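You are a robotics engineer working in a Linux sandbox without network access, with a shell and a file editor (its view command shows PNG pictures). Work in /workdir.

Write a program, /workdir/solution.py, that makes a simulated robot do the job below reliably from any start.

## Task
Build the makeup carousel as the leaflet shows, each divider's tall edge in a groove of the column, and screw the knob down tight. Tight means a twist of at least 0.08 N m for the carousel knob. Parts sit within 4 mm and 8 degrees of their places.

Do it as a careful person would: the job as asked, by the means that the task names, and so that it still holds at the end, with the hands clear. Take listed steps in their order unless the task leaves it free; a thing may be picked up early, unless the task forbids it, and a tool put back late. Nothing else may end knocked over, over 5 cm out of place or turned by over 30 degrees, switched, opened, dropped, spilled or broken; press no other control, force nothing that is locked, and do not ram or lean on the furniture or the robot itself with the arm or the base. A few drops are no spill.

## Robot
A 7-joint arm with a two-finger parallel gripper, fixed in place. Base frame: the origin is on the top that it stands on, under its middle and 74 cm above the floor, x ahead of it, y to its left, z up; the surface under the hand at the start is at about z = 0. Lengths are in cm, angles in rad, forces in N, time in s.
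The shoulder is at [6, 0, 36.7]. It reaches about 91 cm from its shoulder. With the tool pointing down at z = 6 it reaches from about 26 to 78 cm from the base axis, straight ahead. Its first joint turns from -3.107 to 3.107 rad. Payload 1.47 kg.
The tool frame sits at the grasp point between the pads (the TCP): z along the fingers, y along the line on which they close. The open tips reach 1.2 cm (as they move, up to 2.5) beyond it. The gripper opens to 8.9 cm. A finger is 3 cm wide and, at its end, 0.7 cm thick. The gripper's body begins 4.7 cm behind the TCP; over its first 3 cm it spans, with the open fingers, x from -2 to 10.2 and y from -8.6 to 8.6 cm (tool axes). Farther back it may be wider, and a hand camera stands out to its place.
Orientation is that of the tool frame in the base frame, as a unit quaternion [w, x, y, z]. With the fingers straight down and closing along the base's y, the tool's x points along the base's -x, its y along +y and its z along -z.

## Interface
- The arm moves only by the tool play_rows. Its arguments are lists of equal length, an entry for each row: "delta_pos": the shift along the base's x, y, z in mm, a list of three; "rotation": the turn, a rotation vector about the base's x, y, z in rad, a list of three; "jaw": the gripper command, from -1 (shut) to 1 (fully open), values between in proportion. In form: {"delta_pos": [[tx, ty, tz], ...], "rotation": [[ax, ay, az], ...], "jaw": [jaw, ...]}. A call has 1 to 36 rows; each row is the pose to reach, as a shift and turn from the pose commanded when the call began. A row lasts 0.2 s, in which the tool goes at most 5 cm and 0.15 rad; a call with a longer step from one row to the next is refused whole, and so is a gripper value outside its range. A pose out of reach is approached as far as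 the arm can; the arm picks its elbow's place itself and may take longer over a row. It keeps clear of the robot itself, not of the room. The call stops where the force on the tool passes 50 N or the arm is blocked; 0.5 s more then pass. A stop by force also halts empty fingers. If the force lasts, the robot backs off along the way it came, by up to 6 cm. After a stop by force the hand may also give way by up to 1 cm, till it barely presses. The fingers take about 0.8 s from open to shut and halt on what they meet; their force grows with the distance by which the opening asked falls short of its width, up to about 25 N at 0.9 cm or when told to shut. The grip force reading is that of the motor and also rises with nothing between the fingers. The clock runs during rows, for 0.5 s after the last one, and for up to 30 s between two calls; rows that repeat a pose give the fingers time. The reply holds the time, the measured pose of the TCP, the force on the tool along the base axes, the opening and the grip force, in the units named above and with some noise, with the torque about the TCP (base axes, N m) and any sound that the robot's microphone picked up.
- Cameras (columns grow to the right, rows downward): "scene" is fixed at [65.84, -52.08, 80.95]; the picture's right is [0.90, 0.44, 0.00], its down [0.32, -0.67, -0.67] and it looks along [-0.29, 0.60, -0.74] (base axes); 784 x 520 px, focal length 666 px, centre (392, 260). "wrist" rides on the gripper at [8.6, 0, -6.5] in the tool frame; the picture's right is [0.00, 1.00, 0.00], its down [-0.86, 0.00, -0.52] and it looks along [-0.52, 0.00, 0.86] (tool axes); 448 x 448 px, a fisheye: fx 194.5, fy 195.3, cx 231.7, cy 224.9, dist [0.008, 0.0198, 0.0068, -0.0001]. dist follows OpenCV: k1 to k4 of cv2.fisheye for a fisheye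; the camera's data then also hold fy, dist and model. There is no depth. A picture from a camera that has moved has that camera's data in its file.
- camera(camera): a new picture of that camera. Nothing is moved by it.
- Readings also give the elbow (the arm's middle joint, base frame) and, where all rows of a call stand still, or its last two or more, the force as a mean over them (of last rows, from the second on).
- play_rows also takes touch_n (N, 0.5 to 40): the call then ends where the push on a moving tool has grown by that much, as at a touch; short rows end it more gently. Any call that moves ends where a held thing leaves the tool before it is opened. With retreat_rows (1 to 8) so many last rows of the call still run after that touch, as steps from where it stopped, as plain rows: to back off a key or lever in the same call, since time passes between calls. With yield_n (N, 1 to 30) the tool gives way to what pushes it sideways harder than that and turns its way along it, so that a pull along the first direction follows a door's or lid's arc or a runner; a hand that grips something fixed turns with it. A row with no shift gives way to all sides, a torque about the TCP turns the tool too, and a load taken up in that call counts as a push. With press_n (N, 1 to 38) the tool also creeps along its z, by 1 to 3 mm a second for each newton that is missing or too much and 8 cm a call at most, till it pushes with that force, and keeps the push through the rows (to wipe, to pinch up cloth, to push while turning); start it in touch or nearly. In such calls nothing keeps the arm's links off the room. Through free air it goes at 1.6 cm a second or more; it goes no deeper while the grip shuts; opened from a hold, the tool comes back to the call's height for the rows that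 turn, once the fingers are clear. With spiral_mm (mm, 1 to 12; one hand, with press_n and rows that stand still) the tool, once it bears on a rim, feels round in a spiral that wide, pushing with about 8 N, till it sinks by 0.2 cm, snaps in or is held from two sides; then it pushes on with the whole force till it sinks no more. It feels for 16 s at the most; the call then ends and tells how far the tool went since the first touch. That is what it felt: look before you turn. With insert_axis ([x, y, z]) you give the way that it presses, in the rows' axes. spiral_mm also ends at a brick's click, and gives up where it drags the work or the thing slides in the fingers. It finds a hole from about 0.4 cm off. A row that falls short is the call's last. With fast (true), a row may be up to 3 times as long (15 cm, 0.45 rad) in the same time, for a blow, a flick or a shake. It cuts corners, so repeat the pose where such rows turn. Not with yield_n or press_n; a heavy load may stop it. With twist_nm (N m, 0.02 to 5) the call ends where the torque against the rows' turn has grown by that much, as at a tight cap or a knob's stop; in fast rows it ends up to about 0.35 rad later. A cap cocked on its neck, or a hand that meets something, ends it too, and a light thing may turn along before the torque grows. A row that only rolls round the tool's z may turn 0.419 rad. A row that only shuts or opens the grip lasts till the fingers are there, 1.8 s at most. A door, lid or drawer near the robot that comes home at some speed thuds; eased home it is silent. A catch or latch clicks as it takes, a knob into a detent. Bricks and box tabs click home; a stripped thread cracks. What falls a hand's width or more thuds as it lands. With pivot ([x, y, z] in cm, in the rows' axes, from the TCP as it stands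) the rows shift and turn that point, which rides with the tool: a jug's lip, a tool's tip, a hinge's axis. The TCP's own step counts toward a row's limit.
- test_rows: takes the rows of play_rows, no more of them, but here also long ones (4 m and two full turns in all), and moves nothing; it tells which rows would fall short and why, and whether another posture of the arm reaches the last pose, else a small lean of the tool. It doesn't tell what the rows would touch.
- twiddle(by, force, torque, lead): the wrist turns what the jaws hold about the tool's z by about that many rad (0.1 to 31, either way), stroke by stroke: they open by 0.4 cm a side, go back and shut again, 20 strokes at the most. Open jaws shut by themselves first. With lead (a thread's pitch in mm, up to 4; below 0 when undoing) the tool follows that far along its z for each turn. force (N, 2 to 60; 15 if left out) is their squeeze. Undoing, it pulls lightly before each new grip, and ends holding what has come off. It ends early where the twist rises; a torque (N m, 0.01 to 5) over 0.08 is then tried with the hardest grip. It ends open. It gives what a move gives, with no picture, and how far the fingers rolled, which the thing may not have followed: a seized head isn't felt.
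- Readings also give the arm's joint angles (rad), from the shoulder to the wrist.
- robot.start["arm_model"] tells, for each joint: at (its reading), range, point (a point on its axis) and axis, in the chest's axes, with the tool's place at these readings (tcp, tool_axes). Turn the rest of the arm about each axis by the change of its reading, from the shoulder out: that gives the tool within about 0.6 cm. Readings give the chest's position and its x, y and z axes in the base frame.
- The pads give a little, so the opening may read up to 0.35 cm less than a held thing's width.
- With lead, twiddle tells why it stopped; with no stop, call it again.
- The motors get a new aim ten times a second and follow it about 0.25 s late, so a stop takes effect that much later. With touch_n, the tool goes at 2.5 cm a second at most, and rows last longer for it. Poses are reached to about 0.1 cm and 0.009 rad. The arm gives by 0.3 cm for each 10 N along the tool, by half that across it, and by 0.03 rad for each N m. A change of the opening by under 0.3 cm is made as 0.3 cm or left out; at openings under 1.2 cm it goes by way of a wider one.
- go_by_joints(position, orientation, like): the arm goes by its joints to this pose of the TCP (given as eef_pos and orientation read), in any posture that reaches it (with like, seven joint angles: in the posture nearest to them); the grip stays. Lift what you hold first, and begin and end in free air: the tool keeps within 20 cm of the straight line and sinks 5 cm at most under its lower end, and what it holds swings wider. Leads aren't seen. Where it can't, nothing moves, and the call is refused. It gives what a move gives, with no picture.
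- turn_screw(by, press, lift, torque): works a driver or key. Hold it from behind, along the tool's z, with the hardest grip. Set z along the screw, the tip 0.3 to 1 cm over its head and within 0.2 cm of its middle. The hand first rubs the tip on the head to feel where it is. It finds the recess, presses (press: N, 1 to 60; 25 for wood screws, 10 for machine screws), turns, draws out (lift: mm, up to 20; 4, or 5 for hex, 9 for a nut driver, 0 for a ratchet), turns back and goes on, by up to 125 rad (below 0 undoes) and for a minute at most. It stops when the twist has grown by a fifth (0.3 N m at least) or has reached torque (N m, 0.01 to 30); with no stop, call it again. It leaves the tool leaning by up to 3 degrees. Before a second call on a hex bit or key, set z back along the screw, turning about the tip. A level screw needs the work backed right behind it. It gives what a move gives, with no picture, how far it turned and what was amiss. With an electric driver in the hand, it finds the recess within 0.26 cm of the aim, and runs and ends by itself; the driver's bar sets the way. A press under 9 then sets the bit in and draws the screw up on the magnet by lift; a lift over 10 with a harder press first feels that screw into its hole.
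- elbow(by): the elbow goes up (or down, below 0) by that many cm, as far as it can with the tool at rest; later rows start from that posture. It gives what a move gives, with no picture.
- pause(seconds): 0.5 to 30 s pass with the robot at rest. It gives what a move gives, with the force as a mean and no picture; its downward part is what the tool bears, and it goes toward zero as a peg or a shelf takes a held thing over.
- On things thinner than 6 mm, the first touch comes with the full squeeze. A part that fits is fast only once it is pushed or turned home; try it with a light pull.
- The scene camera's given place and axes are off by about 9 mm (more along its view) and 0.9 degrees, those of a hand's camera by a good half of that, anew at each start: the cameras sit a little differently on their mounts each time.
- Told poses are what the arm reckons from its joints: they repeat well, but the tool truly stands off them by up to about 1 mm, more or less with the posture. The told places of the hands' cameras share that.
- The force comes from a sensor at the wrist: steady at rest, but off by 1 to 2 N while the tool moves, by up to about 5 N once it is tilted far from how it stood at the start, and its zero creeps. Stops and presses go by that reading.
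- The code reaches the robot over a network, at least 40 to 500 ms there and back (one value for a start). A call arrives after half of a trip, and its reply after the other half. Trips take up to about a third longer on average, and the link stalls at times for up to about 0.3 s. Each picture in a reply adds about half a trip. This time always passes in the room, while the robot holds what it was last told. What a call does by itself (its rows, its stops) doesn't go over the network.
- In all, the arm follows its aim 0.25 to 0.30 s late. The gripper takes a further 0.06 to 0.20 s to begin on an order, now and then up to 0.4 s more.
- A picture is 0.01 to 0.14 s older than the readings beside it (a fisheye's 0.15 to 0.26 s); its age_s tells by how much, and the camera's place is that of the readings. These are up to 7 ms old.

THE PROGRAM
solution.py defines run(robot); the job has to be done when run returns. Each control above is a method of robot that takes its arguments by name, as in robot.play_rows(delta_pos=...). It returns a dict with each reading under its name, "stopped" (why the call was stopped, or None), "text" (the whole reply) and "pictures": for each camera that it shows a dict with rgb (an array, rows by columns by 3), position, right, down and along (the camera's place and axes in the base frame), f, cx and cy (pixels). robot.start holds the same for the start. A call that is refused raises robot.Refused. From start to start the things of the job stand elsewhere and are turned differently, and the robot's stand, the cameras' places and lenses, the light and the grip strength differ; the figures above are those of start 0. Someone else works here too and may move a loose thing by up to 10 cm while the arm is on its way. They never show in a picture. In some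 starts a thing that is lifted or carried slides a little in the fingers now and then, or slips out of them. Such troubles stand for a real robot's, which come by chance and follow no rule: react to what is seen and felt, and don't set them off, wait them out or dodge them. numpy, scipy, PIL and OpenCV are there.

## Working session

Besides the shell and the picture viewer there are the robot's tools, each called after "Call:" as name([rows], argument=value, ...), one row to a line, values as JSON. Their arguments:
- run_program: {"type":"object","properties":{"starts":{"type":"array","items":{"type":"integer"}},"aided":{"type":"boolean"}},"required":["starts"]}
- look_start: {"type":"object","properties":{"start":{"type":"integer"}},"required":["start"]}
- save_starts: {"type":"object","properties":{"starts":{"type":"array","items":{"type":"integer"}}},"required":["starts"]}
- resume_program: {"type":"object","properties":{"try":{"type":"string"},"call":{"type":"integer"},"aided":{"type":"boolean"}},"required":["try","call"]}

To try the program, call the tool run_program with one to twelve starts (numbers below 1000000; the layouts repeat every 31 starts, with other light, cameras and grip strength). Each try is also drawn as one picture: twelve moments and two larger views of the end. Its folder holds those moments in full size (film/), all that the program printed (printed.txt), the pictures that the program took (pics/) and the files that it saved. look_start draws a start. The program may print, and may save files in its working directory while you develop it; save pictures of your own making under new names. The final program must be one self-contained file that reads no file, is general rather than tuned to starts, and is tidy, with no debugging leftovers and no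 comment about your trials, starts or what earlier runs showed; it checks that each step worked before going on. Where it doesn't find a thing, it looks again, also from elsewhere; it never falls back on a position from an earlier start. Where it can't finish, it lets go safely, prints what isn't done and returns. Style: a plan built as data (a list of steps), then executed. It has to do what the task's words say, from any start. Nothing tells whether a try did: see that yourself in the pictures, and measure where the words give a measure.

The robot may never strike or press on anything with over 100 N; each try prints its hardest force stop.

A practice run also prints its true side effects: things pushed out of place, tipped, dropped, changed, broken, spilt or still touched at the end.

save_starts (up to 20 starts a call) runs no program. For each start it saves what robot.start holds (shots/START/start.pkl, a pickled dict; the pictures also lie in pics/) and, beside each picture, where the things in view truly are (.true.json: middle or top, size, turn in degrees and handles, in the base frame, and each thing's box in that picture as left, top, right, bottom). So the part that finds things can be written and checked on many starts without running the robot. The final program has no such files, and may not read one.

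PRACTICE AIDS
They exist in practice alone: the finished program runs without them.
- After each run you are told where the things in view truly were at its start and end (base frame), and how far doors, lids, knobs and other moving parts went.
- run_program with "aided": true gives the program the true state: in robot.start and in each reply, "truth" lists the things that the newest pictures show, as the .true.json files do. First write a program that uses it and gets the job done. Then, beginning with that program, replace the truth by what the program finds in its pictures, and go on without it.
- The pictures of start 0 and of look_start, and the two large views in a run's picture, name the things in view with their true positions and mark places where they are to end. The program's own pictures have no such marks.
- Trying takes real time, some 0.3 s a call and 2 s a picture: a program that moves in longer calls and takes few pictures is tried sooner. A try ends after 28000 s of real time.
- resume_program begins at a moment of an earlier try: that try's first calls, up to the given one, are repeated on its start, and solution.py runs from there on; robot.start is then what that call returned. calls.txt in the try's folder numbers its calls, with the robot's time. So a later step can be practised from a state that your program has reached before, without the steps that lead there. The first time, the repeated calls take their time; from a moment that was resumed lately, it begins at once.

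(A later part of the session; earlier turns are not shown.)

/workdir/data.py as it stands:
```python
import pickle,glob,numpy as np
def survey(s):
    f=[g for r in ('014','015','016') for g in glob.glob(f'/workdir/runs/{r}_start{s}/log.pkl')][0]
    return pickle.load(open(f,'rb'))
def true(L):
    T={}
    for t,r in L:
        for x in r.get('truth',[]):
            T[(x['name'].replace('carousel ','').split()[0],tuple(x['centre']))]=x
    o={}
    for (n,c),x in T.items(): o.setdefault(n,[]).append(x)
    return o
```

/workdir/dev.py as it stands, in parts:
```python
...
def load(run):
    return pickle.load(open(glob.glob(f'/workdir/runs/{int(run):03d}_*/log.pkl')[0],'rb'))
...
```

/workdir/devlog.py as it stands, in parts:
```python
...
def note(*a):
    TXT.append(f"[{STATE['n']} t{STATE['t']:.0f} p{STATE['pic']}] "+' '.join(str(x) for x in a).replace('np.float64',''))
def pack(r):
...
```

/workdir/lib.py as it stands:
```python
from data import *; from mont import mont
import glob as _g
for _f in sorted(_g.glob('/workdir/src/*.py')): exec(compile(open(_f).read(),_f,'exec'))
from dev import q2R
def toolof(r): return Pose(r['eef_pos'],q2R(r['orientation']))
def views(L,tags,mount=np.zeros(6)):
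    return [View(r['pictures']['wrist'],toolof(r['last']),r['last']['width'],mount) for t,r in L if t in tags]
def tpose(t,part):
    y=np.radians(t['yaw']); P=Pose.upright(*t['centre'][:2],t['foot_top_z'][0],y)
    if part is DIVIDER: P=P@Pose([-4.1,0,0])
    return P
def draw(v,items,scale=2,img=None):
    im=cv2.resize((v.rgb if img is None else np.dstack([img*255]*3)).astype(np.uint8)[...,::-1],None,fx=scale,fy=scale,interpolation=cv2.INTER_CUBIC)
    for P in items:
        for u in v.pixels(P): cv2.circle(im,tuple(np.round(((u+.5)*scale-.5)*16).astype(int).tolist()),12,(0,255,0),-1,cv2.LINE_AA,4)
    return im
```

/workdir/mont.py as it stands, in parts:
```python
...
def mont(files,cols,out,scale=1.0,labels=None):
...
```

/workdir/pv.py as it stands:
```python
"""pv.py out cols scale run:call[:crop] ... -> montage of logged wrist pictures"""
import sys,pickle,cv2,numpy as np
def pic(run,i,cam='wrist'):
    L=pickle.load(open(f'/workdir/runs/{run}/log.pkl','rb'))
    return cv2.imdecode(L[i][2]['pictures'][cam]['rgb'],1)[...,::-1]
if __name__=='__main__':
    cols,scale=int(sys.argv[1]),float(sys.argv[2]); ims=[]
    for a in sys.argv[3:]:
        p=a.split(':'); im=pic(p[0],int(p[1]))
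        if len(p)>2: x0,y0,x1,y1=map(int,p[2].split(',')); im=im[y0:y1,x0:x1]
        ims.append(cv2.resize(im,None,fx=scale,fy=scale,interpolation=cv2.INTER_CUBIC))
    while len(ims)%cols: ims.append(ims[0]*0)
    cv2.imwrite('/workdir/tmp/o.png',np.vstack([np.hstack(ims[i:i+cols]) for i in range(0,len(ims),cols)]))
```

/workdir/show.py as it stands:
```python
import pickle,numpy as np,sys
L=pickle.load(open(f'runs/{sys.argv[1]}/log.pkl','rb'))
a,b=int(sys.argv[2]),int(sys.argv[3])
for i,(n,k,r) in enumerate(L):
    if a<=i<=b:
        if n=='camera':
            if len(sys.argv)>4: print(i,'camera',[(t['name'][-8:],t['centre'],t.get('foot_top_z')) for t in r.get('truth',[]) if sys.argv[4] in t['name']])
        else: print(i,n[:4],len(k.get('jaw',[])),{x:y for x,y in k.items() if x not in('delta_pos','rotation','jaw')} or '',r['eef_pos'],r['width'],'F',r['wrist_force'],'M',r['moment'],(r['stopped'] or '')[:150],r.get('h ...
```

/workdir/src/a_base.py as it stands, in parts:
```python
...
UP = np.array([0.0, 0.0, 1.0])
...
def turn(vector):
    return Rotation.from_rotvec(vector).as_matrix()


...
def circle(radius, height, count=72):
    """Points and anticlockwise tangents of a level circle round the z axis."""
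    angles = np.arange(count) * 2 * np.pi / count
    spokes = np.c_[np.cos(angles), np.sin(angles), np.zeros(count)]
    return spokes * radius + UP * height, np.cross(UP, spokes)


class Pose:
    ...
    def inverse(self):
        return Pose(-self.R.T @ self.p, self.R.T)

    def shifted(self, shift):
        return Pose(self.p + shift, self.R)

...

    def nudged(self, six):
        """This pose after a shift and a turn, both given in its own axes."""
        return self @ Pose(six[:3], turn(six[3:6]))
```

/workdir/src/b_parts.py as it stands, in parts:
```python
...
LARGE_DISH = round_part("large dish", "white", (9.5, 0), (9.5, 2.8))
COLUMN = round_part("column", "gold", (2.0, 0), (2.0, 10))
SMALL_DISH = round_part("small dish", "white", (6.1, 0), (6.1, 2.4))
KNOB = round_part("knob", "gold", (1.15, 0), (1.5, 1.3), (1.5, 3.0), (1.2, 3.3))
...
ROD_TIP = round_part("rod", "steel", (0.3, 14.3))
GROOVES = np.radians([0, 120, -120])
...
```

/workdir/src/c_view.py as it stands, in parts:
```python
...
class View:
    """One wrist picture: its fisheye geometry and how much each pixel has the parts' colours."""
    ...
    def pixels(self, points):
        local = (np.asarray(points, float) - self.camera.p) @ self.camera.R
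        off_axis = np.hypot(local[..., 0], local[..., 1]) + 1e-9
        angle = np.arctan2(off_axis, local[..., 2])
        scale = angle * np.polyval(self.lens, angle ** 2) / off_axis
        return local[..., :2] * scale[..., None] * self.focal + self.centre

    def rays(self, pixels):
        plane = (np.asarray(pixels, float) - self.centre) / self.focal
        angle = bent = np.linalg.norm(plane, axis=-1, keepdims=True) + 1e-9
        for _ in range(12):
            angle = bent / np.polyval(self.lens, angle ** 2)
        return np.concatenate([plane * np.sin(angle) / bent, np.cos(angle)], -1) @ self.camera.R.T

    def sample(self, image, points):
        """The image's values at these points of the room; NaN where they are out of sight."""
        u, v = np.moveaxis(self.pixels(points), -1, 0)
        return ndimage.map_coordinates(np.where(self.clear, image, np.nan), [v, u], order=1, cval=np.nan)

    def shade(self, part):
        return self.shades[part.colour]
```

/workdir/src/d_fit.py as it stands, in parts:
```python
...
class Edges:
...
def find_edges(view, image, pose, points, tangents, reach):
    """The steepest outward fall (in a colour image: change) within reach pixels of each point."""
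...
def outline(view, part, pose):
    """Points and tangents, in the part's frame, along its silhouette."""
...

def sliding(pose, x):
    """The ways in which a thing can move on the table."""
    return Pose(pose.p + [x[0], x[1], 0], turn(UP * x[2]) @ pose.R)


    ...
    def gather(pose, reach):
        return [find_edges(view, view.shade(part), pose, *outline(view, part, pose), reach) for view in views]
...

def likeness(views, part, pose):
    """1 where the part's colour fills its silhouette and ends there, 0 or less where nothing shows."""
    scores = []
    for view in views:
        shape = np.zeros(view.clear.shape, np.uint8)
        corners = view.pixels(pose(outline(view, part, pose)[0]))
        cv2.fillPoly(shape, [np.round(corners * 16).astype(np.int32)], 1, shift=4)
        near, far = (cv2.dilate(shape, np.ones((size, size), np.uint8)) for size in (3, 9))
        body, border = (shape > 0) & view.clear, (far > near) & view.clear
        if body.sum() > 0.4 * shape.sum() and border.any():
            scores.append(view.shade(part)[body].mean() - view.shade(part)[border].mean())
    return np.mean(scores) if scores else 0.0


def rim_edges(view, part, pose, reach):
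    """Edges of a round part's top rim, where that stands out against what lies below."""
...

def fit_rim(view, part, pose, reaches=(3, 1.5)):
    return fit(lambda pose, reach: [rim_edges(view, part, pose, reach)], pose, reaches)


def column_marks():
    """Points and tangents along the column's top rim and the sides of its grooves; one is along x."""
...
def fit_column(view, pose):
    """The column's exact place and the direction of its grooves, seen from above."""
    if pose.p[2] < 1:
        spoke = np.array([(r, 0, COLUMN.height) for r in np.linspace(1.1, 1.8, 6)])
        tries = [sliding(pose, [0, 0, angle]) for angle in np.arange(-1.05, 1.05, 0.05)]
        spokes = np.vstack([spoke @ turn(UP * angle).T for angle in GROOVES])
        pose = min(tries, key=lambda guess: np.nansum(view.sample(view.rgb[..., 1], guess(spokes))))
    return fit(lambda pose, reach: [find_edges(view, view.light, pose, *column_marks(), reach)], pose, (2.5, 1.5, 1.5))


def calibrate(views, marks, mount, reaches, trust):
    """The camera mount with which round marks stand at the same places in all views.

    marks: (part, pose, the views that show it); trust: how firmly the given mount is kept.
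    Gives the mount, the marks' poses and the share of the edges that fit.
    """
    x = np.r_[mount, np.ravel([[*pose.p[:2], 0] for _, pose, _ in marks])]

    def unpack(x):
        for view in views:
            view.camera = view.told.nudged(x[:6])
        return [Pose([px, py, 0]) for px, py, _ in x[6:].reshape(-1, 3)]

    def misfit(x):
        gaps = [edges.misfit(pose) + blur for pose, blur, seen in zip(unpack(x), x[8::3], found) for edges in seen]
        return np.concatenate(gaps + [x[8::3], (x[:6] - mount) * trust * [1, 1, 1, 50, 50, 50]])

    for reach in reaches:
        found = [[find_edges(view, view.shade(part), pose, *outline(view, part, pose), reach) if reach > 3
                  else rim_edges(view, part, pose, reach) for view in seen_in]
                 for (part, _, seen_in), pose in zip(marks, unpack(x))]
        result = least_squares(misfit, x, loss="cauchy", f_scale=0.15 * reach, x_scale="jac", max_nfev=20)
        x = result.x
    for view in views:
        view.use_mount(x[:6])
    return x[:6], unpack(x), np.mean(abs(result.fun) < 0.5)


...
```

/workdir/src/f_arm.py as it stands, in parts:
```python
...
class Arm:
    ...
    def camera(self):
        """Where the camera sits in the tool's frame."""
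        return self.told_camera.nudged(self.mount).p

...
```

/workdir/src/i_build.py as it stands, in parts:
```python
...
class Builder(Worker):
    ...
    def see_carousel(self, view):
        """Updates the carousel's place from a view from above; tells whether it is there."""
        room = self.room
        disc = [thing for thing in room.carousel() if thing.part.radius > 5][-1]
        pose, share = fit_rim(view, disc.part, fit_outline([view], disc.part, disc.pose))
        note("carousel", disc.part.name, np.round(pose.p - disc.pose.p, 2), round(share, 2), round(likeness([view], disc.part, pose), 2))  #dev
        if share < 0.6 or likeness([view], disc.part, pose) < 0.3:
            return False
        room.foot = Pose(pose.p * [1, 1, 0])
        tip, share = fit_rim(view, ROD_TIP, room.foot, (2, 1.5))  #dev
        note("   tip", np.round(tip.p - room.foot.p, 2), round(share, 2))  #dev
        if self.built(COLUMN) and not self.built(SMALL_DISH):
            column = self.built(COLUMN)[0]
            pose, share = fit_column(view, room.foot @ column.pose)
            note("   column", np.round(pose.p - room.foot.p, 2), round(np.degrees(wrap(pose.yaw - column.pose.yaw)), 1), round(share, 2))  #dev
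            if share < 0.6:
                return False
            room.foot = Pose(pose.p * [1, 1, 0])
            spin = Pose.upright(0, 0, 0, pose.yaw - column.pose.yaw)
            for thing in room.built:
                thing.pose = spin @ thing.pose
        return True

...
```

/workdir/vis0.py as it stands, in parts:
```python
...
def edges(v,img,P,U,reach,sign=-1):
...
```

```bash
cd /workdir; tail -n 18 runs/020_start11/notes.txt | cut -c1-150; tail -n 4 runs/020_start4/notes.txt | cut -c1-150;tail -n 4 runs/020_start9/notes.txt | cut -c1-150; grep -h "elbow \[" runs/020_start{1,2,4,5,7,9,10,11,12}/notes.txt | wc -l; grep -h "entry" runs/020_start12/notes.txt | tr '\n' ' '; grep -h "twiddle \[" runs/020_start{1,5,7}/notes.txt | cut -c1-100; python pv.py 4 1.5 020_start11:135:110,60,350,360 020_start12:79:110,60,350,360 020_start4:250:110,0,350,300 020_start9:246:110,0,350,300
```

```text
[122 t226 p20] examine divider [-0.05 -0.1   0.  ] 0.91
[126 t231 p21] hover [0.07 0.14 0.  ] 0.88
[128 t236 p21] gripped 0.41 [-0.   -0.01 -0.05]
[129 t238 p21] draw out 0.0 0.0
[132 t245 p22] TRUEHELD divider [ 0.12 -0.09  2.12] h 9.6 tilt 1 w 0.41
[132 t245 p22] carousel large dish [-0.    0.02  0.  ] 1.0 0.86
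[132 t245 p22]    tip [0.04 0.08 0.  ] 0.94
[132 t245 p22]    column [0.02 0.   2.2 ] 1.0 0.79
[135 t248 p23] TRUEHELD divider [ 0.   -0.14  0.01] h 9.6 tilt 1 w 0.41
[135 t248 p23] carousel large dish [0.   0.05 0.  ] 1.0 0.86
[135 t248 p23]    tip [0.09 0.15 0.  ] 0.93
[135 t248 p23]    column [0.03 0.02 2.2 ] 0.2 0.96
[143 t259 p23] entry 0 12.23
[153 t272 p23] entry 0.08 12.23
[159 t281 p23] entry -0.08 12.22
[163 t287 p23] entry 0.16 12.21
[165 t291 p23] entry -0.16 12.25
[165 t291 p23] TROUBLE the divider does not go into the groove
[246 t499 p37] draw out 0.0 0.0
[250 t509 p38] TRUEHELD knob [ 0.02 -0.04  0.02] h 3.3 tilt 0 w 2.95
[250 t509 p38] carousel small dish [0.08 0.1  0.  ] 0.0 0.66
[250 t509 p38] TROUBLE the carousel is no longer where it was
[243 t415 p37] draw out 0.0 0.0
[246 t420 p38] TRUEHELD knob [-0.06  0.08 -0.02] h 3.3 tilt 0 w 3.0
[246 t420 p38] carousel small dish [-0.02  0.01  0.  ] 0.0 0.9
[246 t420 p38] TROUBLE the carousel is no longer where it was
10
[62 t125 p15] entry 0 13.16 [91 t173 p19] entry 0 14.31 [94 t177 p19] entry 0.17 14.34 [101 t186 p19] entry 0.17 14.34 [111 t197 p19] entry 0.17 14.32 [118 t206 p19] entry 0.17 14.32 [123 t212 p19] entry 0.17 14.33 [132 t222 p19] entry 0.17 14.3 [139 t232 p19] entry 0.33 13.13 [186 t301 p23] entry 0 12.19 [196 t314 p23] entry 0.08 11.33 [222 t370 p27] entry 0 12.2 [226 t377 p27] entry 0.08 11.33 [252 t430 p31] entry 0 12.23 [256 t436 p31] entry 0.08 11.27 [280 t486 p35] entry 0 13.55 [305 t530 p39] entry 0 13.89 [303 t636 p49] twiddle [48.16, -9.81, 17.18] None
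[304 t697 p49] twiddle [48.11, -9.83, 16.97] None
[305 t730 p49] twiddle [48.14, -9.8, 16.9] the twist at the wrist rose to the torque asked for
[265 t542 p40] twiddle [33.73, -32.62, 17.28] None
[266 t602 p40] twiddle [33.71, -32.62, 17.07] None
[267 t627 p40] twiddle [33.67, -32.43, 16.94] the twist at the wrist rose to the torque asked for
[273 t522 p40] twiddle [31.34, -19.58, 17.27] None
[274 t583 p40] twiddle [31.32, -19.58, 16.93] None
[275 t616 p40] twiddle [31.34, -19.61, 16.84] the twist at the wrist rose to the torque asked for
```

View /workdir/tmp/o.png

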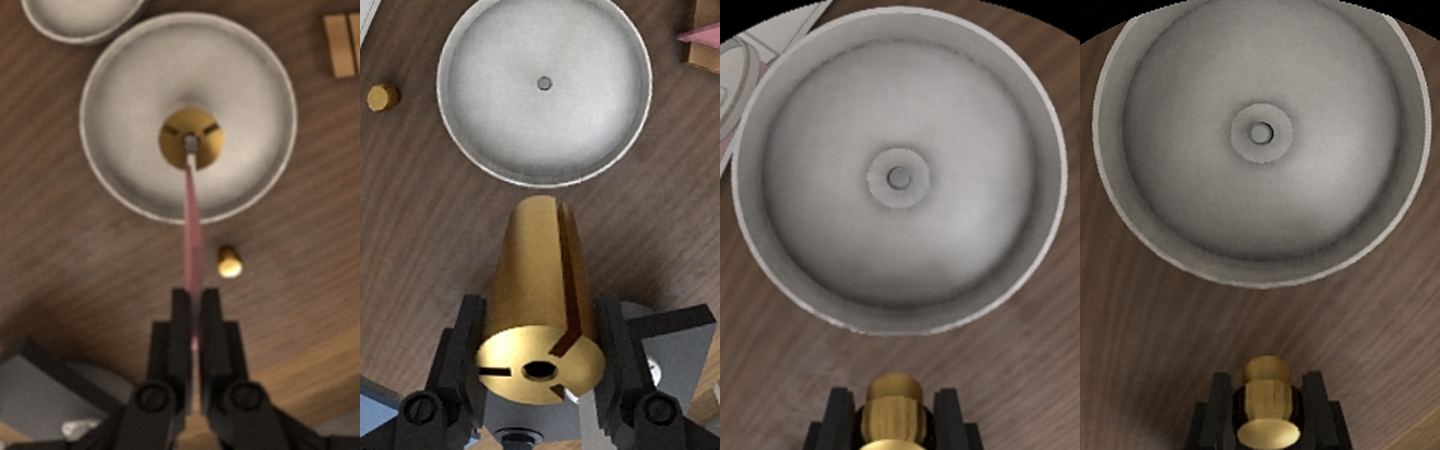

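```bash
cd /workdir; python show.py 020_start2 80 84; python - <<'E'
from lib import *
import pickle
L=pickle.load(open('runs/020_start2/log.pkl','rb'))
ims=[]
for i,(n,k,r) in enumerate(L):
    if n=='camera' and i>82:
        p=dict(r['pictures']['wrist']); p['rgb']=cv2.imdecode(p['rgb'],1)
        v=View(p,toolof(r['last']),r['last']['width'],np.zeros(6))
        u=v.pixels([35.4,34.4,2]).astype(int)
        if 40<u[0]<408 and 40<u[1]<300 and np.linalg.norm(v.camera.p-[35.4,34.4,2])<48: ims.append(cv2.resize(p['rgb'][u[1]-40:u[1]+40,u[0]-40:u[0]+40,::-1],None,fx=3.5,fy=3.5,interpolation=cv2.INTER_CUBIC))
mont(ims[:5],5,'tmp/o.png')
for s in (1,5,7,10,12):
    L=pickle.load(open(f'runs/020_start{s}/log.pkl','rb'))
    tw=[i for i,x in enumerate(L) if x[0]=='twiddle']
    T=[r for n,k,r in L[:tw[0]] if n=='camera' and any('divider' in t['name'] for t in r['truth'])][-1]['truth']
    print(s,[(t['name'][-7:],t['yaw']) for t in T if 'divider' in t['name'] or 'large' in t['name']], L[tw[-1]][2]['moment'],[l for l in L[tw[-1]][2]['text'].split('\n')[11:]])
E
```

```text
80 play 1  [32.48, 36.59, 9.5] 4.0 F [-0.1, 0.2, 0.2] M [-0.03, -0.01, 0.0]  
81 play 6  [32.51, 36.48, 11.76] 4.0 F [-0.2, 0.3, -1.1] M [-0.04, -0.03, -0.01]  
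82 play 26  [33.7, 20.87, 25.53] 1.76 F [-0.1, 0.0, 0.1] M [-0.01, -0.01, 0.0] stopped in row 19: the held thing left the tool; the commanded pose is now the measured one thud
83 play 1  [33.69, 20.82, 25.51] 0.0 F [0.1, 0.3, 0.2] M [-0.04, 0.03, 0.0]  
1 [('el dish', 164.0), ('divider', -175.0), ('divider', 63.0), ('divider', -58.0)] [-0.08, 0.07, 0.01] ['chest axes: [[1.0, 0.0, 0.0], [0.0, 1.0, 0.0], [0.0, 0.0, 1.0]]', 'fingers rolled: 3.194', 'strokes: 4', 'stopped: the twist at the wrist rose to the torque asked for']
5 [('el dish', 132.0), ('divider', 115.0), ('divider', -126.0), ('divider', -6.0)] [-0.04, -0.14, 0.0] ['chest axes: [[1.0, 0.0, 0.0], [0.0, 1.0, 0.0], [0.0, 0.0, 1.0]]', 'fingers rolled: 2.513', 'strokes: 3', 'stopped: the twist at the wrist rose to the torque asked for']
7 [('el dish', 113.0), ('divider', 125.0), ('divider', -114.0), ('divider', 5.0)] [0.07, -0.08, 0.0] ['chest axes: [[1.0, 0.0, 0.0], [0.0, 1.0, 0.0], [0.0, 0.0, 1.0]]', 'fingers rolled: 3.194', 'strokes: 4', 'stopped: the twist at the wrist rose to the torque asked for']
10 [('el dish', -176.0), ('divider', 120.0), ('divider', -121.0), ('divider', -2.0)] [-0.03, 0.02, -0.01] ['chest axes: [[1.0, 0.0, 0.0], [0.0, 1.0, 0.0], [0.0, 0.0, 1.0]]', 'fingers rolled: 3.595', 'strokes: 5', 'stopped: the twist at the wrist rose to the torque asked for']
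12 [('el dish', 64.0), ('divider', -161.0), ('divider', 77.0), ('divider', -44.0)] [0.13, 0.0, -0.01] ['chest axes: [[1.0, 0.0, 0.0], [0.0, 1.0, 0.0], [0.0, 0.0, 1.0]]', 'fingers rolled: 3.578', 'strokes: 5', 'stopped: the twist at the wrist rose to the torque asked for']
```

View /workdir/tmp/o.png

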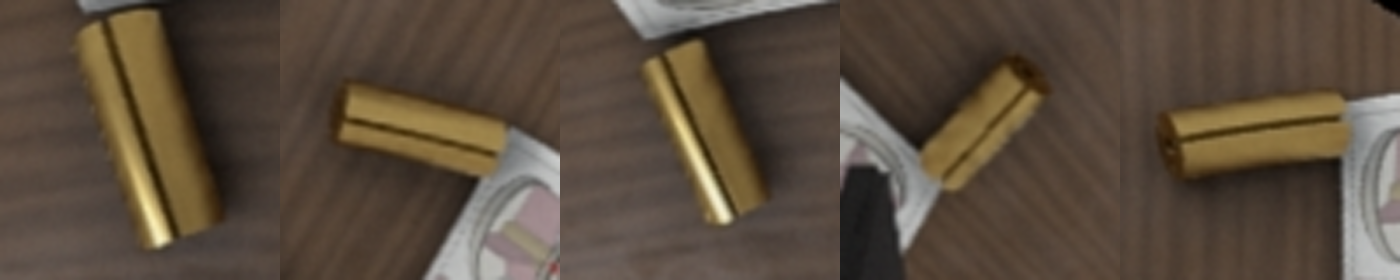

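```bash
cd /workdir; python - <<'E'
def sub(f,a,b):
    s=open(f).read(); assert a in s,(f,a); open(f,'w').write(s.replace(a,b))
s=open('src/d_fit.py').read()
a=s.index('def sliding(pose, x):'); b=s.index('def likeness(')
s=s[:a]+'''# The ways in which a fitted thing may move: rows of a shift and a turn, in the base's axes.
TUMBLING = np.eye(6)
FLOATING = TUMBLING[[0, 1, 2, 5]]
SLIDING = TUMBLING[[0, 1, 5]]


def fit(gather, pose, reaches, freedom=SLIDING):
    """Moves a pose onto the edges that gather(pose, reach) finds; also gives their share that fits."""
    share = 0.0
    for reach in reaches:
        found = gather(pose, reach)
        if sum(len(edges.points) for edges in found) < 8:
            return pose, 0.0

        def misfit(x):
            moved = pose.moved(x[1:] @ freedom)
            return np.concatenate([edges.misfit(moved) + x[0] for edges in found] + [x[:1], 0.2 * x[1:]])

        result = least_squares(misfit, np.zeros(1 + len(freedom)), loss="cauchy", f_scale=0.2 * reach, max_nfev=15)
        pose, share = pose.moved(result.x[1:] @ freedom), np.mean(abs(result.fun) < 0.6)
    return pose, share


def outline_edges(view, part, pose, reach):
    return find_edges(view, view.shade(part), pose, *outline(view, part, pose), reach)


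def fit_outline(views, part, pose, freedom=SLIDING, reaches=(8, 4, 2)):
    return fit(lambda pose, reach: [outline_edges(view, part, pose, reach) for view in views], pose, reaches, freedom)[0]


'''+s[b:]
s=s.replace('''def fit_rim(view, part, pose, reaches=(3, 1.5)):
    return fit(lambda pose, reach: [rim_edges(view, part, pose, reach)], pose, reaches)''','''def fit_rim(view, part, pose, freedom=SLIDING):
    return fit(lambda pose, reach: [rim_edges(view, part, pose, reach)], pose, (3, 1.5), freedom)''')
s=s.replace('sliding(pose, [0, 0, angle])','pose.moved([0, 0, 0, 0, 0, angle])')
s=s.replace('''        found = [[find_edges(view, view.shade(part), pose, *outline(view, part, pose), reach) if reach > 3
                  else rim_edges(view, part, pose, reach) for view in seen_in]
''','''        found = [[(outline_edges if reach > 3 else rim_edges)(view, part, pose, reach) for view in seen_in]
''')
open('src/d_fit.py','w').write(s)
sub('src/a_base.py','''    def nudged(self, six):''','''    def moved(self, six):
        """This pose after a shift and a turn on the spot, both given in the base's axes."""
        return Pose(self.p + six[:3], turn(six[3:]) @ self.R)

    def nudged(self, six):''')
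sub('src/i_build.py','fit_rim(view, ROD_TIP, room.foot, (2, 1.5))','fit_rim(view, ROD_TIP, room.foot)')
E
cat >> lib.py <<'E'
import re as _re
class Run:
    def __init__(s,name):
        s.name=name; s.L=pickle.load(open(f'/workdir/runs/{name}/log.pkl','rb')); s.notes=open(f'/workdir/runs/{name}/notes.txt').read().split('\n')
        m=[l for l in s.notes if '] fine [' in l]
        s.mount=np.array(m[-1].split('fine [')[1].split(']')[0].split(),float) if m else np.zeros(6)
    def view(s,i):
        r=s.L[i][2]; p=dict(r['pictures']['wrist']); p['rgb']=cv2.imdecode(p['rgb'],1)
        return View(p,toolof(r['last']),r['last']['width'],s.mount)
    def calls(s,text): return [int(l[1:].split()[0]) for l in s.notes if text in l]
    def truth(s,i,name,near=None):
        T=[t for t in s.L[i][2].get('truth',[]) if name.split()[-1] in t['name'] and name.split()[0] in t['name']]
        if near is None: return T
        return min(T,key=lambda t:np.linalg.norm(np.array(t['centre'])-near)) if T else None
E
cat > t.py <<'E'
from lib import *
np.set_printoptions(precision=2,suppress=True)
ims=[]
for s in (1,4,5,7,9,10,11,12):
    R=Run(f'020_start{s}')
    for i in R.calls('carousel small')[:1]:
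        v=R.view(i); t=R.truth(i,'small dish')[0]
        P=Pose([*t['centre'][:2],12.2])
        o=fit_outline([v],SMALL_DISH,P,FLOATING[:3]); e=rim_edges(v,SMALL_DISH,P,4)
        print(s,P.p,o.p,len(e.points),np.median(e.misfit(P)),[ (p.p,round(sh,2)) for p,sh in [fit_rim(v,SMALL_DISH,o,FLOATING[:3])]])
    for i in R.calls('carousel large')[:2]:
        v=R.view(i); t=R.truth(i,'large dish')[0]
        P=Pose([*t['centre'][:2],1.8])
        o=fit_outline([v],LARGE_DISH,P,FLOATING[:3]); e=rim_edges(v,LARGE_DISH,P,4)
        print('   L',P.p,o.p,len(e.points),np.median(e.misfit(P)).round(2),[ (p.p,round(sh,2)) for p,sh in [fit_rim(v,LARGE_DISH,o,FLOATING[:3])]])
    for i in R.calls('TRUEHELD divider')[::2][:3]:
        v=R.view(i); ims.append(cv2.resize(v.rgb[150:310,205:260,::-1].astype(np.uint8),None,fx=2.2,fy=2.2,interpolation=cv2.INTER_CUBIC))
mont(ims,11,'tmp/o.png')
E
python t.py | sed 's/np.float64//g; s/array//g'
```

```text
1 [48.1 -9.7 12.2] [48.04 -9.83 12.13] 88 1.5539843471303667 [(([48.06, -9.82, 12.01]), (0.99))]
   L [48.2 -9.7  1.8] [48.11 -9.87  2.08] 90 0.43 [(([48.15, -9.85,  1.66]), (1.0))]
   L [48.2 -9.7  1.8] [48.09 -9.89  2.06] 89 0.33 [(([48.13, -9.86,  1.65]), (1.0))]
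4 [51.8 -2.4 12.2] [51.78 -2.49 12.05] 72 2.150527350583018 [(([51.8 , -2.48, 11.93]), (0.99))]
   L [51.8 -2.5  1.8] [51.81 -2.57  2.02] 90 0.52 [(([51.85, -2.55,  1.62]), (1.0))]
   L [51.8 -2.5  1.8] [51.82 -2.56  2.  ] 89 0.49 [(([51.86, -2.53,  1.61]), (1.0))]
5 [ 33.7 -32.6  12.2] [ 33.68 -32.65  12.17] 88 1.26071084941088 [(([ 33.7 , -32.67,  12.03]), (0.98))]
   L [ 33.7 -32.6   1.8] [ 33.66 -32.56   2.14] 90 0.32 [(([ 33.71, -32.6 ,   1.67]), (1.0))]
   L [ 33.7 -32.6   1.8] [ 33.67 -32.59   2.11] 89 0.27 [(([ 33.72, -32.62,   1.67]), (1.0))]
7 [ 31.4 -19.5  12.2] [ 31.36 -19.51  12.31] 90 0.3715026713861333 [(([ 31.37, -19.5 ,  12.15]), (0.99))]
   L [ 31.3 -19.6   1.8] [ 31.32 -19.56   2.38] 90 -0.05 [(([ 31.35, -19.53,   1.81]), (1.0))]
   L [ 31.3 -19.6   1.8] [ 31.3  -19.58   2.34] 90 0.11 [(([ 31.35, -19.53,   1.81]), (1.0))]
9 [ 43.1 -14.2  12.2] [ 43.   -14.22  12.06] 62 1.7726272917147288 [(([ 43.03, -14.21,  11.94]), (0.97))]
   L [ 43.1 -14.2   1.8] [ 43.04 -14.24   1.98] 90 0.53 [(([ 43.1 , -14.21,   1.57]), (1.0))]
   L [ 43.1 -14.2   1.8] [ 43.05 -14.24   1.99] 89 0.51 [(([ 43.1 , -14.21,   1.58]), (1.0))]
10 [ 33.7 -25.9  12.2] [ 33.58 -26.04  12.14] 88 1.9130704495815813 [(([ 33.61, -26.03,  11.94]), (1.0))]
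   L [ 33.7 -25.8   1.8] [ 33.58 -25.88   2.16] 90 0.43 [(([ 33.64, -25.84,   1.61]), (1.0))]
   L [ 33.7 -25.8   1.8] [ 33.56 -25.9    2.12] 89 0.55 [(([ 33.65, -25.86,   1.63]), (1.0))]
   L [45.4 29.8  1.8] [45.32 29.58  2.23] 90 0.38 [(([45.35, 29.62,  1.63]), (1.0))]
   L [45.4 29.8  1.8] [45.34 29.59  2.2 ] 88 0.34 [(([45.37, 29.63,  1.65]), (1.0))]
12 [40.3  2.5 12.2] [40.16  2.44 12.06] 69 1.3003300390991201 [(([40.18,  2.45, 11.96]), (0.99))]
   L [40.2  2.4  1.8] [40.01  2.41  1.97] 90 0.49 [(([40.06,  2.43,  1.59]), (1.0))]
   L [40.3  2.4  1.8] [40.06  2.41  1.92] 89 0.65 [(([40.1 ,  2.43,  1.58]), (1.0))]
```

View /workdir/tmp/o.png

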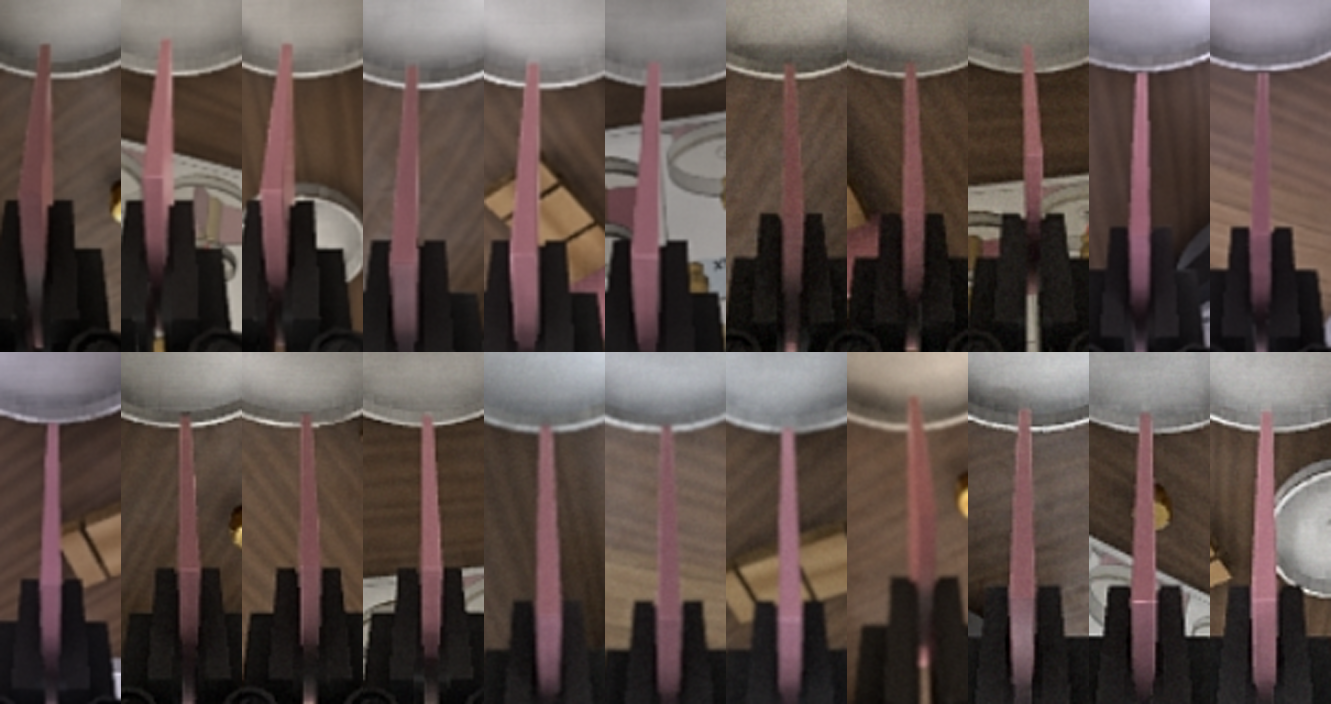

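```bash
cd /workdir; cat > t.py <<'E'
from lib import *
np.set_printoptions(precision=2,suppress=True)
ims=[]
FL=np.diag([1.,-1,-1])
def held_column(view,pose):
    slides=[pose.shifted(-d*UP) for d in np.arange(0,2.3,0.25)]
    pose=max(slides,key=lambda g:likeness([view],COLUMN,g))
    pose=fit_outline([view],COLUMN,pose,TUMBLING[:5]*np.c_[[1,1,1,.03,.03]])
    o=pose
    spoke = np.array([(r, 0, COLUMN.height) for r in np.linspace(1.1, 1.8, 6)])
    tries = [pose.moved([0, 0, 0, 0, 0, angle]) for angle in np.arange(-1.05, 1.05, 0.05)]
    spokes = np.vstack([spoke @ turn(UP * angle).T for angle in GROOVES])
    pose = min(tries, key=lambda guess: np.nansum(view.sample(view.rgb[..., 1], guess(spokes))))
    def gather(pose,reach): return [outline_edges(view,COLUMN,pose,reach),find_edges(view,view.light,pose,*column_marks(),reach)]
    return o,*fit(gather,pose,(4,2.5,1.5),TUMBLING)
for s in (1,4,5,7,9,10,11,12):
    R=Run(f'020_start{s}')
    for i in R.calls('TRUEHELD column'):
        v=R.view(i); t=R.truth(i,'column')[0]; T=v.tool
        P=T@Pose([0,0,9.5],FL)
        o,p,sh=held_column(v,P); inv=T.inverse()
        print(s,'col true mid',inv(t['centre'])-[0,0,4.5],'| outline mid',inv(o([0,0,5]))-[0,0,4.5],'bot',inv(o.p)[:2],'| mid',inv(p([0,0,5]))-[0,0,4.5],'bot',inv(p.p)[:2],round(sh,2))
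for s in (1,4,5,7,9,10,12):
    R=Run(f'020_start{s}')
    for i in R.calls('TRUEHELD knob'):
        v=R.view(i); t=R.truth(i,'knob')[0]; T=v.tool; inv=T.inverse()
        P=T@Pose([0,0,3.7],FL)
        o=fit_outline([v],KNOB,P,FLOATING[:3])
        print(s,'knob true',inv(t['centre'])-[0,0,2.05],inv(o.p)-[0,0,3.7],round(likeness([v],KNOB,o),2))
        ims.append(draw(v,[o(outline(v,KNOB,o)[0])],3)[660:1000,570:820])
mont(ims[:12],6,'tmp/o.png')
E
python t.py
```

```text
1 col true mid [-0.15 -0.01  0.57] | outline mid [0.37 0.07 0.1 ] bot [0.5  0.08] | mid [ 0.13 -0.07  0.43] bot [ 0.  -0.2] 0.89
1 col true mid [-0.23 -0.09  0.54] | outline mid [0.3  0.01 0.02] bot [0.46 0.04] | mid [0.03 0.3  0.13] bot [0.05 0.29] 0.63
4 col true mid [-0.09 -0.03 -0.02] | outline mid [-0.69  0.02  2.3 ] bot [-0.95  0.04] | mid [-0.68  0.03  2.25] bot [-0.91  0.04] 0.69
4 col true mid [-0.08 -0.05  0.08] | outline mid [-1.78 -0.19  4.09] bot [-1.73  0.06] | mid [-1.78 -0.2   3.97] bot [-1.67  0.06] 0.65
5 col true mid [-0.01  0.04 -0.01] | outline mid [-0.82  0.02  0.63] bot [ 0.09 -0.08] | mid [ 0.38 -0.38 -0.53] bot [0.44 0.13] 0.56
5 col true mid [-0.    0.    0.05] | outline mid [-0.66  0.09  0.19] bot [-0.3  -0.04] | mid [ 1.11  0.35 -0.65] bot [1.91 0.36] 0.65
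7 col true mid [0.06 0.   0.05] | outline mid [ 0.53  0.01 -0.38] bot [ 0.57 -0.04] | mid [0.03 0.08 0.15] bot [0.02 0.15] 0.9
7 col true mid [ 0.05 -0.01  0.08] | outline mid [ 0.5  -0.01 -0.4 ] bot [ 0.49 -0.07] | mid [ 0.02 -0.16  0.15] bot [-0.01 -0.29] 0.89
9 col true mid [ 0.02 -0.01  0.11] | outline mid [-0.04 -0.02  0.42] bot [ 0.2  -0.02] | mid [ 0.24 -0.    0.2 ] bot [ 0.22 -0.01] 0.87
9 col true mid [-0.02  0.01  0.06] | outline mid [ 0.2  -0.01  0.04] bot [ 0.34 -0.04] | mid [0.03 0.04 0.39] bot [0.02 0.05] 0.84
10 col true mid [ 0.04 -0.06 -0.05] | outline mid [-0.27 -0.01  1.79] bot [-0.56 -0.02] | mid [-0.18 -0.01  1.64] bot [-0.46 -0.03] 0.76
10 col true mid [ 0.12 -0.07  0.04] | outline mid [-0.9   0.03  3.11] bot [-1.42  0.01] | mid [-0.37 -0.02  2.41] bot [-1.04  0.02] 0.66
11 col true mid [-0.02 -0.12  0.49] | outline mid [ 0.47 -0.    0.29] bot [ 0.54 -0.03] | mid [-0.05 -0.09  0.85] bot [-0.07 -0.19] 0.94
11 col true mid [-0.02 -0.06  0.45] | outline mid [ 0.62 -0.02  0.07] bot [ 0.52 -0.02] | mid [0.64 0.02 0.06] bot [0.42 0.05] 0.78
12 col true mid [ 0.44 -0.06  0.21] | outline mid [ 0.21 -0.04  0.54] bot [0.19 0.06] | mid [ 0.24 -0.03  0.46] bot [-0.1  -0.02] 0.8
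12 col true mid [0.43 0.02 0.21] | outline mid [ 1.55 -0.07 -0.58] bot [ 1.07 -0.18] | mid [ 3.54 -0.95 -1.33] bot [ 4.15 -1.15] 0.7
1 knob true [-0.1  -0.11 -0.02] [ 1.82  0.17 -1.8 ] 0.72
1 knob true [-0.05 -0.02 -0.08] [ 1.91  0.18 -1.86] 0.69
4 knob true [-0.01 -0.03  0.01] [ 2.33  0.07 -1.81] 0.62
5 knob true [-0.08  0.01 -0.03] [ 2.35 -0.01 -2.25] 0.67
5 knob true [-0.02  0.01  0.04] [ 2.11  0.   -2.  ] 0.66
7 knob true [ 0.03  0.04 -0.05] [ 1.58  0.04 -1.47] 0.77
7 knob true [ 0.03  0.02 -0.12] [ 1.82  0.   -1.72] 0.71
9 knob true [0.04 0.07 0.04] [ 2.77 -0.03 -2.39] 0.61
10 knob true [-0.14  0.   -0.03] [ 1.63  0.01 -1.3 ] 0.7
10 knob true [-0.13 -0.14  0.  ] [ 1.42  0.02 -1.18] 0.71
12 knob true [0.01 0.02 0.12] [ 1.94 -0.04 -1.47] 0.69
12 knob true [0.02 0.01 0.11] [ 2.14 -0.02 -1.62] 0.64
```

View /workdir/tmp/o.png

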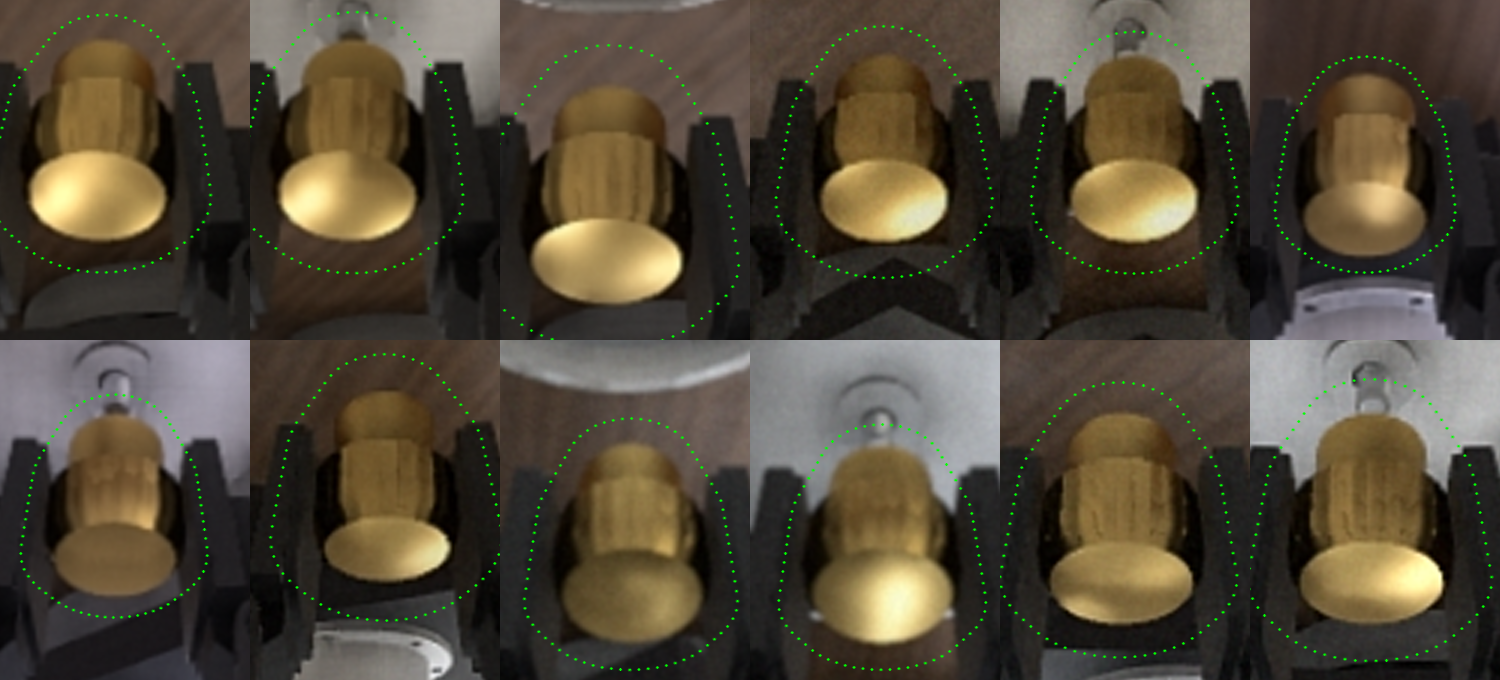

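```bash
cd /workdir; python - <<'E'
def sub(f,a,b):
    s=open(f).read(); assert a in s,(f,a); open(f,'w').write(s.replace(a,b))
sub('src/d_fit.py','''            moved = pose.moved(x[1:] @ freedom)
            return np.concatenate([edges.misfit(moved) + x[0] for edges in found] + [x[:1], 0.2 * x[1:]])
''','''            moved, blur = pose.moved(x[1:] @ freedom), 0.6 * np.tanh(x[0])
            return np.concatenate([edges.misfit(moved) + blur for edges in found] + [x[:1], 0.2 * x[1:]])
''')
sub('src/d_fit.py','''def calibrate(views''','''def fit_held(view, part, pose):
    """The column or knob between the fingers, from its top rim and the near side of its lower edge."""
    rim, foot = circle(part.radius, part.height, 48), circle(part.corners[0, 0], 0)
    near = foot[0] @ pose.R.T @ view.tool.R[:, 0] > 0.6 * part.corners[0, 0]
    foot = foot[0][near], foot[1][near]
    slope = np.sqrt(sum(ndimage.gaussian_gradient_magnitude(view.rgb[..., k], 1.2) for k in range(3)))
    ahead, beside = view.tool.R[:, 0], view.tool.R[:, 1]
    slides = np.array([x * ahead - z * UP for x in np.arange(-0.7, 0.71, 0.07) for z in np.arange(-0.4, 2.2, 0.07)])
    marks = pose(np.vstack([rim[0], foot[0]]) if part is KNOB else rim[0])
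    pose = pose.shifted(slides[np.nan_to_num(view.sample(slope, marks + slides[:, None])).sum(1).argmax()])
    tipping = [np.r_[np.cross(axis, -UP * part.height), axis] / 10 for axis in (ahead, beside)]

    def gather(pose, reach):
        return [find_edges(view, view.rgb / 255, pose, *rim, min(reach, 2.5)),
                find_edges(view, view.shade(part) if reach > 3 else view.rgb / 255, pose, *foot, reach)]

    return fit(gather, pose, (8, 3, 1.5), np.vstack([TUMBLING[:3]] + tipping * (part is COLUMN)))


def calibrate(views''')
E
cat > t.py <<'E'
from lib import *
np.set_printoptions(precision=2,suppress=True)
ims=[];im2=[]
FL=np.diag([1.,-1,-1])
for part,z0,mid in ((COLUMN,9.5,5),(KNOB,3.7,1.65)):
  for s in (1,4,5,7,9,10,11,12):
    R=Run(f'020_start{s}')
    for i in R.calls('TRUEHELD '+part.name):
        v=R.view(i); t=R.truth(i,part.name)[0]; T=v.tool
        P=T@Pose([0,0,z0],FL)
        p,sh=fit_held(v,part,P); inv=T.inverse()
        print(s,part.name,'true',inv(t['centre'])-[0,0,z0-mid],'| mid',inv(p([0,0,mid]))-[0,0,z0-mid],'bot',inv(p.p)[:2],round(sh,2))
        (ims if part is KNOB else im2).append(draw(v,[p(circle(part.radius,part.height,30)[0]),p(circle(part.corners[0,0],0,30)[0])],2)[370:680,370:550])
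mont(ims[:8]+im2[::2],8,'tmp/o.png')
E
python t.py
```

```text
1 column true [-0.15 -0.01  0.57] | mid [-0.09  0.02  0.71] bot [-0.07  0.04] 0.96
1 column true [-0.23 -0.09  0.54] | mid [-0.13  0.    0.72] bot [-0.12  0.03] 0.98
4 column true [-0.09 -0.03 -0.02] | mid [0.12 0.1  0.99] bot [-0.37  0.05] 0.74
4 column true [-0.08 -0.05  0.08] | mid [-0.84 -0.1   1.62] bot [-0.53  0.04] 0.89
5 column true [-0.01  0.04 -0.01] | mid [0.02 0.03 0.18] bot [0.01 0.02] 0.98
5 column true [-0.    0.    0.05] | mid [0.02 0.03 0.17] bot [0.   0.02] 0.98
7 column true [0.06 0.   0.05] | mid [ 0.07 -0.    0.12] bot [ 0.07 -0.02] 0.93
7 column true [ 0.05 -0.01  0.08] | mid [ 0.06 -0.01  0.14] bot [ 0.05 -0.02] 0.98
9 column true [ 0.02 -0.01  0.11] | mid [ 0.09 -0.01  0.38] bot [ 0.12 -0.04] 0.96
9 column true [-0.02  0.01  0.06] | mid [0.08 0.   0.38] bot [ 0.1  -0.02] 1.0
10 column true [ 0.04 -0.06 -0.05] | mid [-0.36 -0.    0.88] bot [-0.17 -0.03] 0.82
10 column true [ 0.12 -0.07  0.04] | mid [-0.48  0.03  1.  ] bot [-0.24 -0.  ] 0.95
11 column true [-0.02 -0.12  0.49] | mid [-0.49  0.04  1.62] bot [-0.27 -0.  ] 0.83
11 column true [-0.02 -0.06  0.45] | mid [0.03 0.01 0.76] bot [-0.02  0.  ] 1.0
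12 column true [ 0.44 -0.06  0.21] | mid [-0.52 -0.07  1.87] bot [-0.3  -0.02] 0.78
12 column true [0.43 0.02 0.21] | mid [-0.51 -0.08  1.88] bot [-0.32 -0.03] 0.92
1 knob true [-0.1  -0.11 -0.02] | mid [0.01 0.03 0.14] bot [0.01 0.03] 0.88
1 knob true [-0.05 -0.02 -0.08] | mid [-0.06  0.03  0.22] bot [-0.06  0.03] 0.96
4 knob true [-0.01 -0.03  0.01] | mid [-0.13  0.01  0.37] bot [-0.13  0.01] 0.91
5 knob true [-0.08  0.01 -0.03] | mid [-0.06  0.03  0.28] bot [-0.06  0.03] 0.88
5 knob true [-0.02  0.01  0.04] | mid [0.   0.03 0.25] bot [0.   0.03] 1.0
7 knob true [ 0.03  0.04 -0.05] | mid [-0.04  0.02  0.01] bot [-0.04  0.02] 0.98
7 knob true [ 0.03  0.02 -0.12] | mid [-0.08 -0.04  3.19] bot [-0.08 -0.04] 0.74
9 knob true [0.04 0.07 0.04] | mid [0.32 0.02 0.16] bot [0.32 0.02] 0.95
10 knob true [-0.14  0.   -0.03] | mid [-0.13  0.1   1.98] bot [-0.13  0.1 ] 0.61
10 knob true [-0.13 -0.14  0.  ] | mid [-0.58  0.03  0.56] bot [-0.58  0.03] 0.86
12 knob true [0.01 0.02 0.12] | mid [ 0.02 -0.03  0.28] bot [ 0.02 -0.03] 0.96
12 knob true [0.02 0.01 0.11] | mid [ 0.03 -0.04  0.3 ] bot [ 0.03 -0.04] 1.0
```

View /workdir/tmp/o.png

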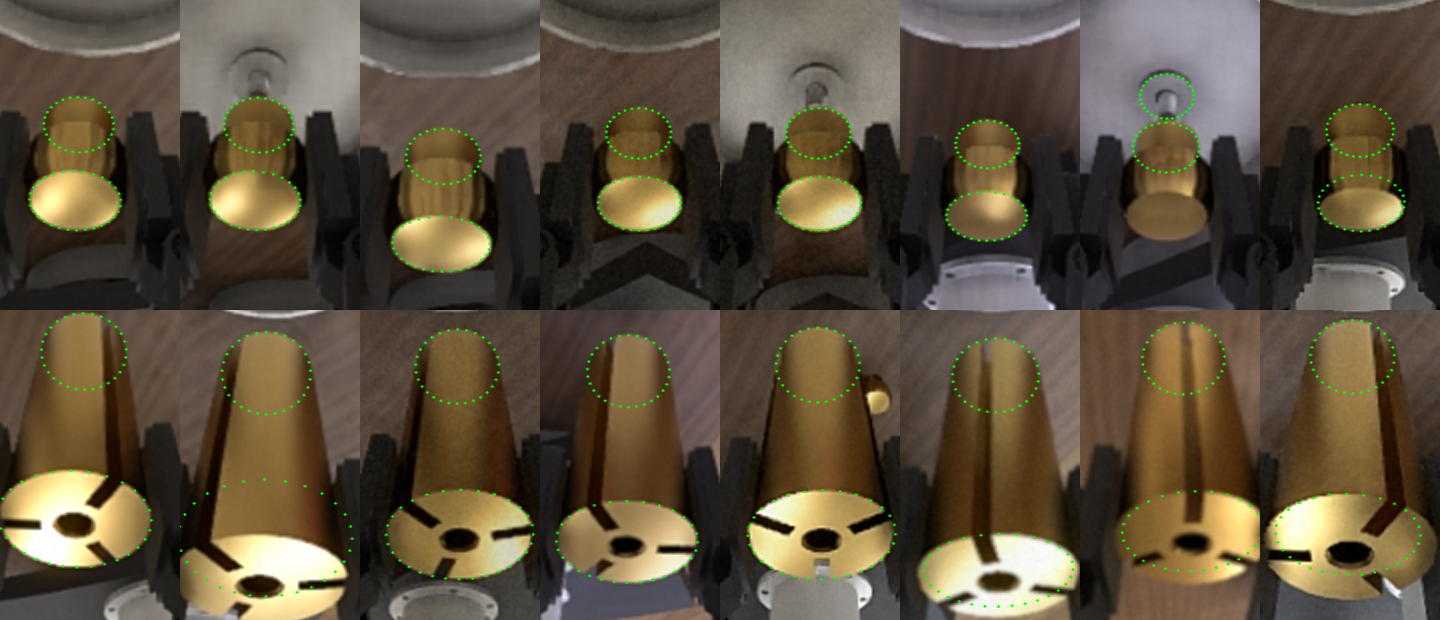

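```bash
cd /workdir; cat > t.py <<'E'
from lib import *
from scipy.optimize import least_squares
rows=[]
for s in (1,2,4,5,7,9,10,11,12):
    R=Run(f'020_start{s}')
    vs=[R.view(i) for i,x in enumerate(R.L[:60]) if x[0]=='camera'][:11]
    sd=np.std([v.rgb/v.rgb[420:436,190:260].mean() for v in vs],axis=0).mean(2); m=np.mean([v.rgb.mean(2) for v in vs],0)
    out=[]
    for c in (232,170,300):
        g=np.diff(ndimage.gaussian_filter1d(m[:,c-4:c+5].mean(1),1)); out.append(335+np.argmax(g[335:415]))
    v=vs[0]; cam=v.tool.inverse()@v.camera
    rows.append((cam.p,v.rays([232,out[0]])@v.tool.R)); print(s,out,cam.p.round(2))
f=lambda x:[np.cross(np.r_[x[0],0,x[1]]-p,d)[1] for p,d in rows]
r=least_squares(f,[2,-4.7]); print(r.x,np.round(r.fun,2))
E
python t.py
```

```text
1 [np.int64(371), np.int64(367), np.int64(366)] [ 7.91  0.54 -6.22]
2 [np.int64(350), np.int64(346), np.int64(346)] [ 8.47  0.02 -7.02]
4 [np.int64(366), np.int64(401), np.int64(383)] [ 8.03  0.27 -4.9 ]
5 [np.int64(361), np.int64(357), np.int64(357)] [ 8.68 -0.15 -6.83]
7 [np.int64(366), np.int64(362), np.int64(361)] [ 9.33  0.08 -6.93]
9 [np.int64(365), np.int64(362), np.int64(361)] [ 8.63 -0.14 -6.61]
10 [np.int64(411), np.int64(407), np.int64(406)] [ 8.69 -0.03 -5.3 ]
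11 [np.int64(392), np.int64(387), np.int64(386)] [ 8.39 -0.39 -5.69]
12 [np.int64(414), np.int64(411), np.int64(410)] [ 8.14  0.09 -5.13]
[ 3.63863563 -4.79733245] [-0.18 -0.27  1.27 -0.25 -0.35 -0.16 -0.03 -0.04  0.  ]
```

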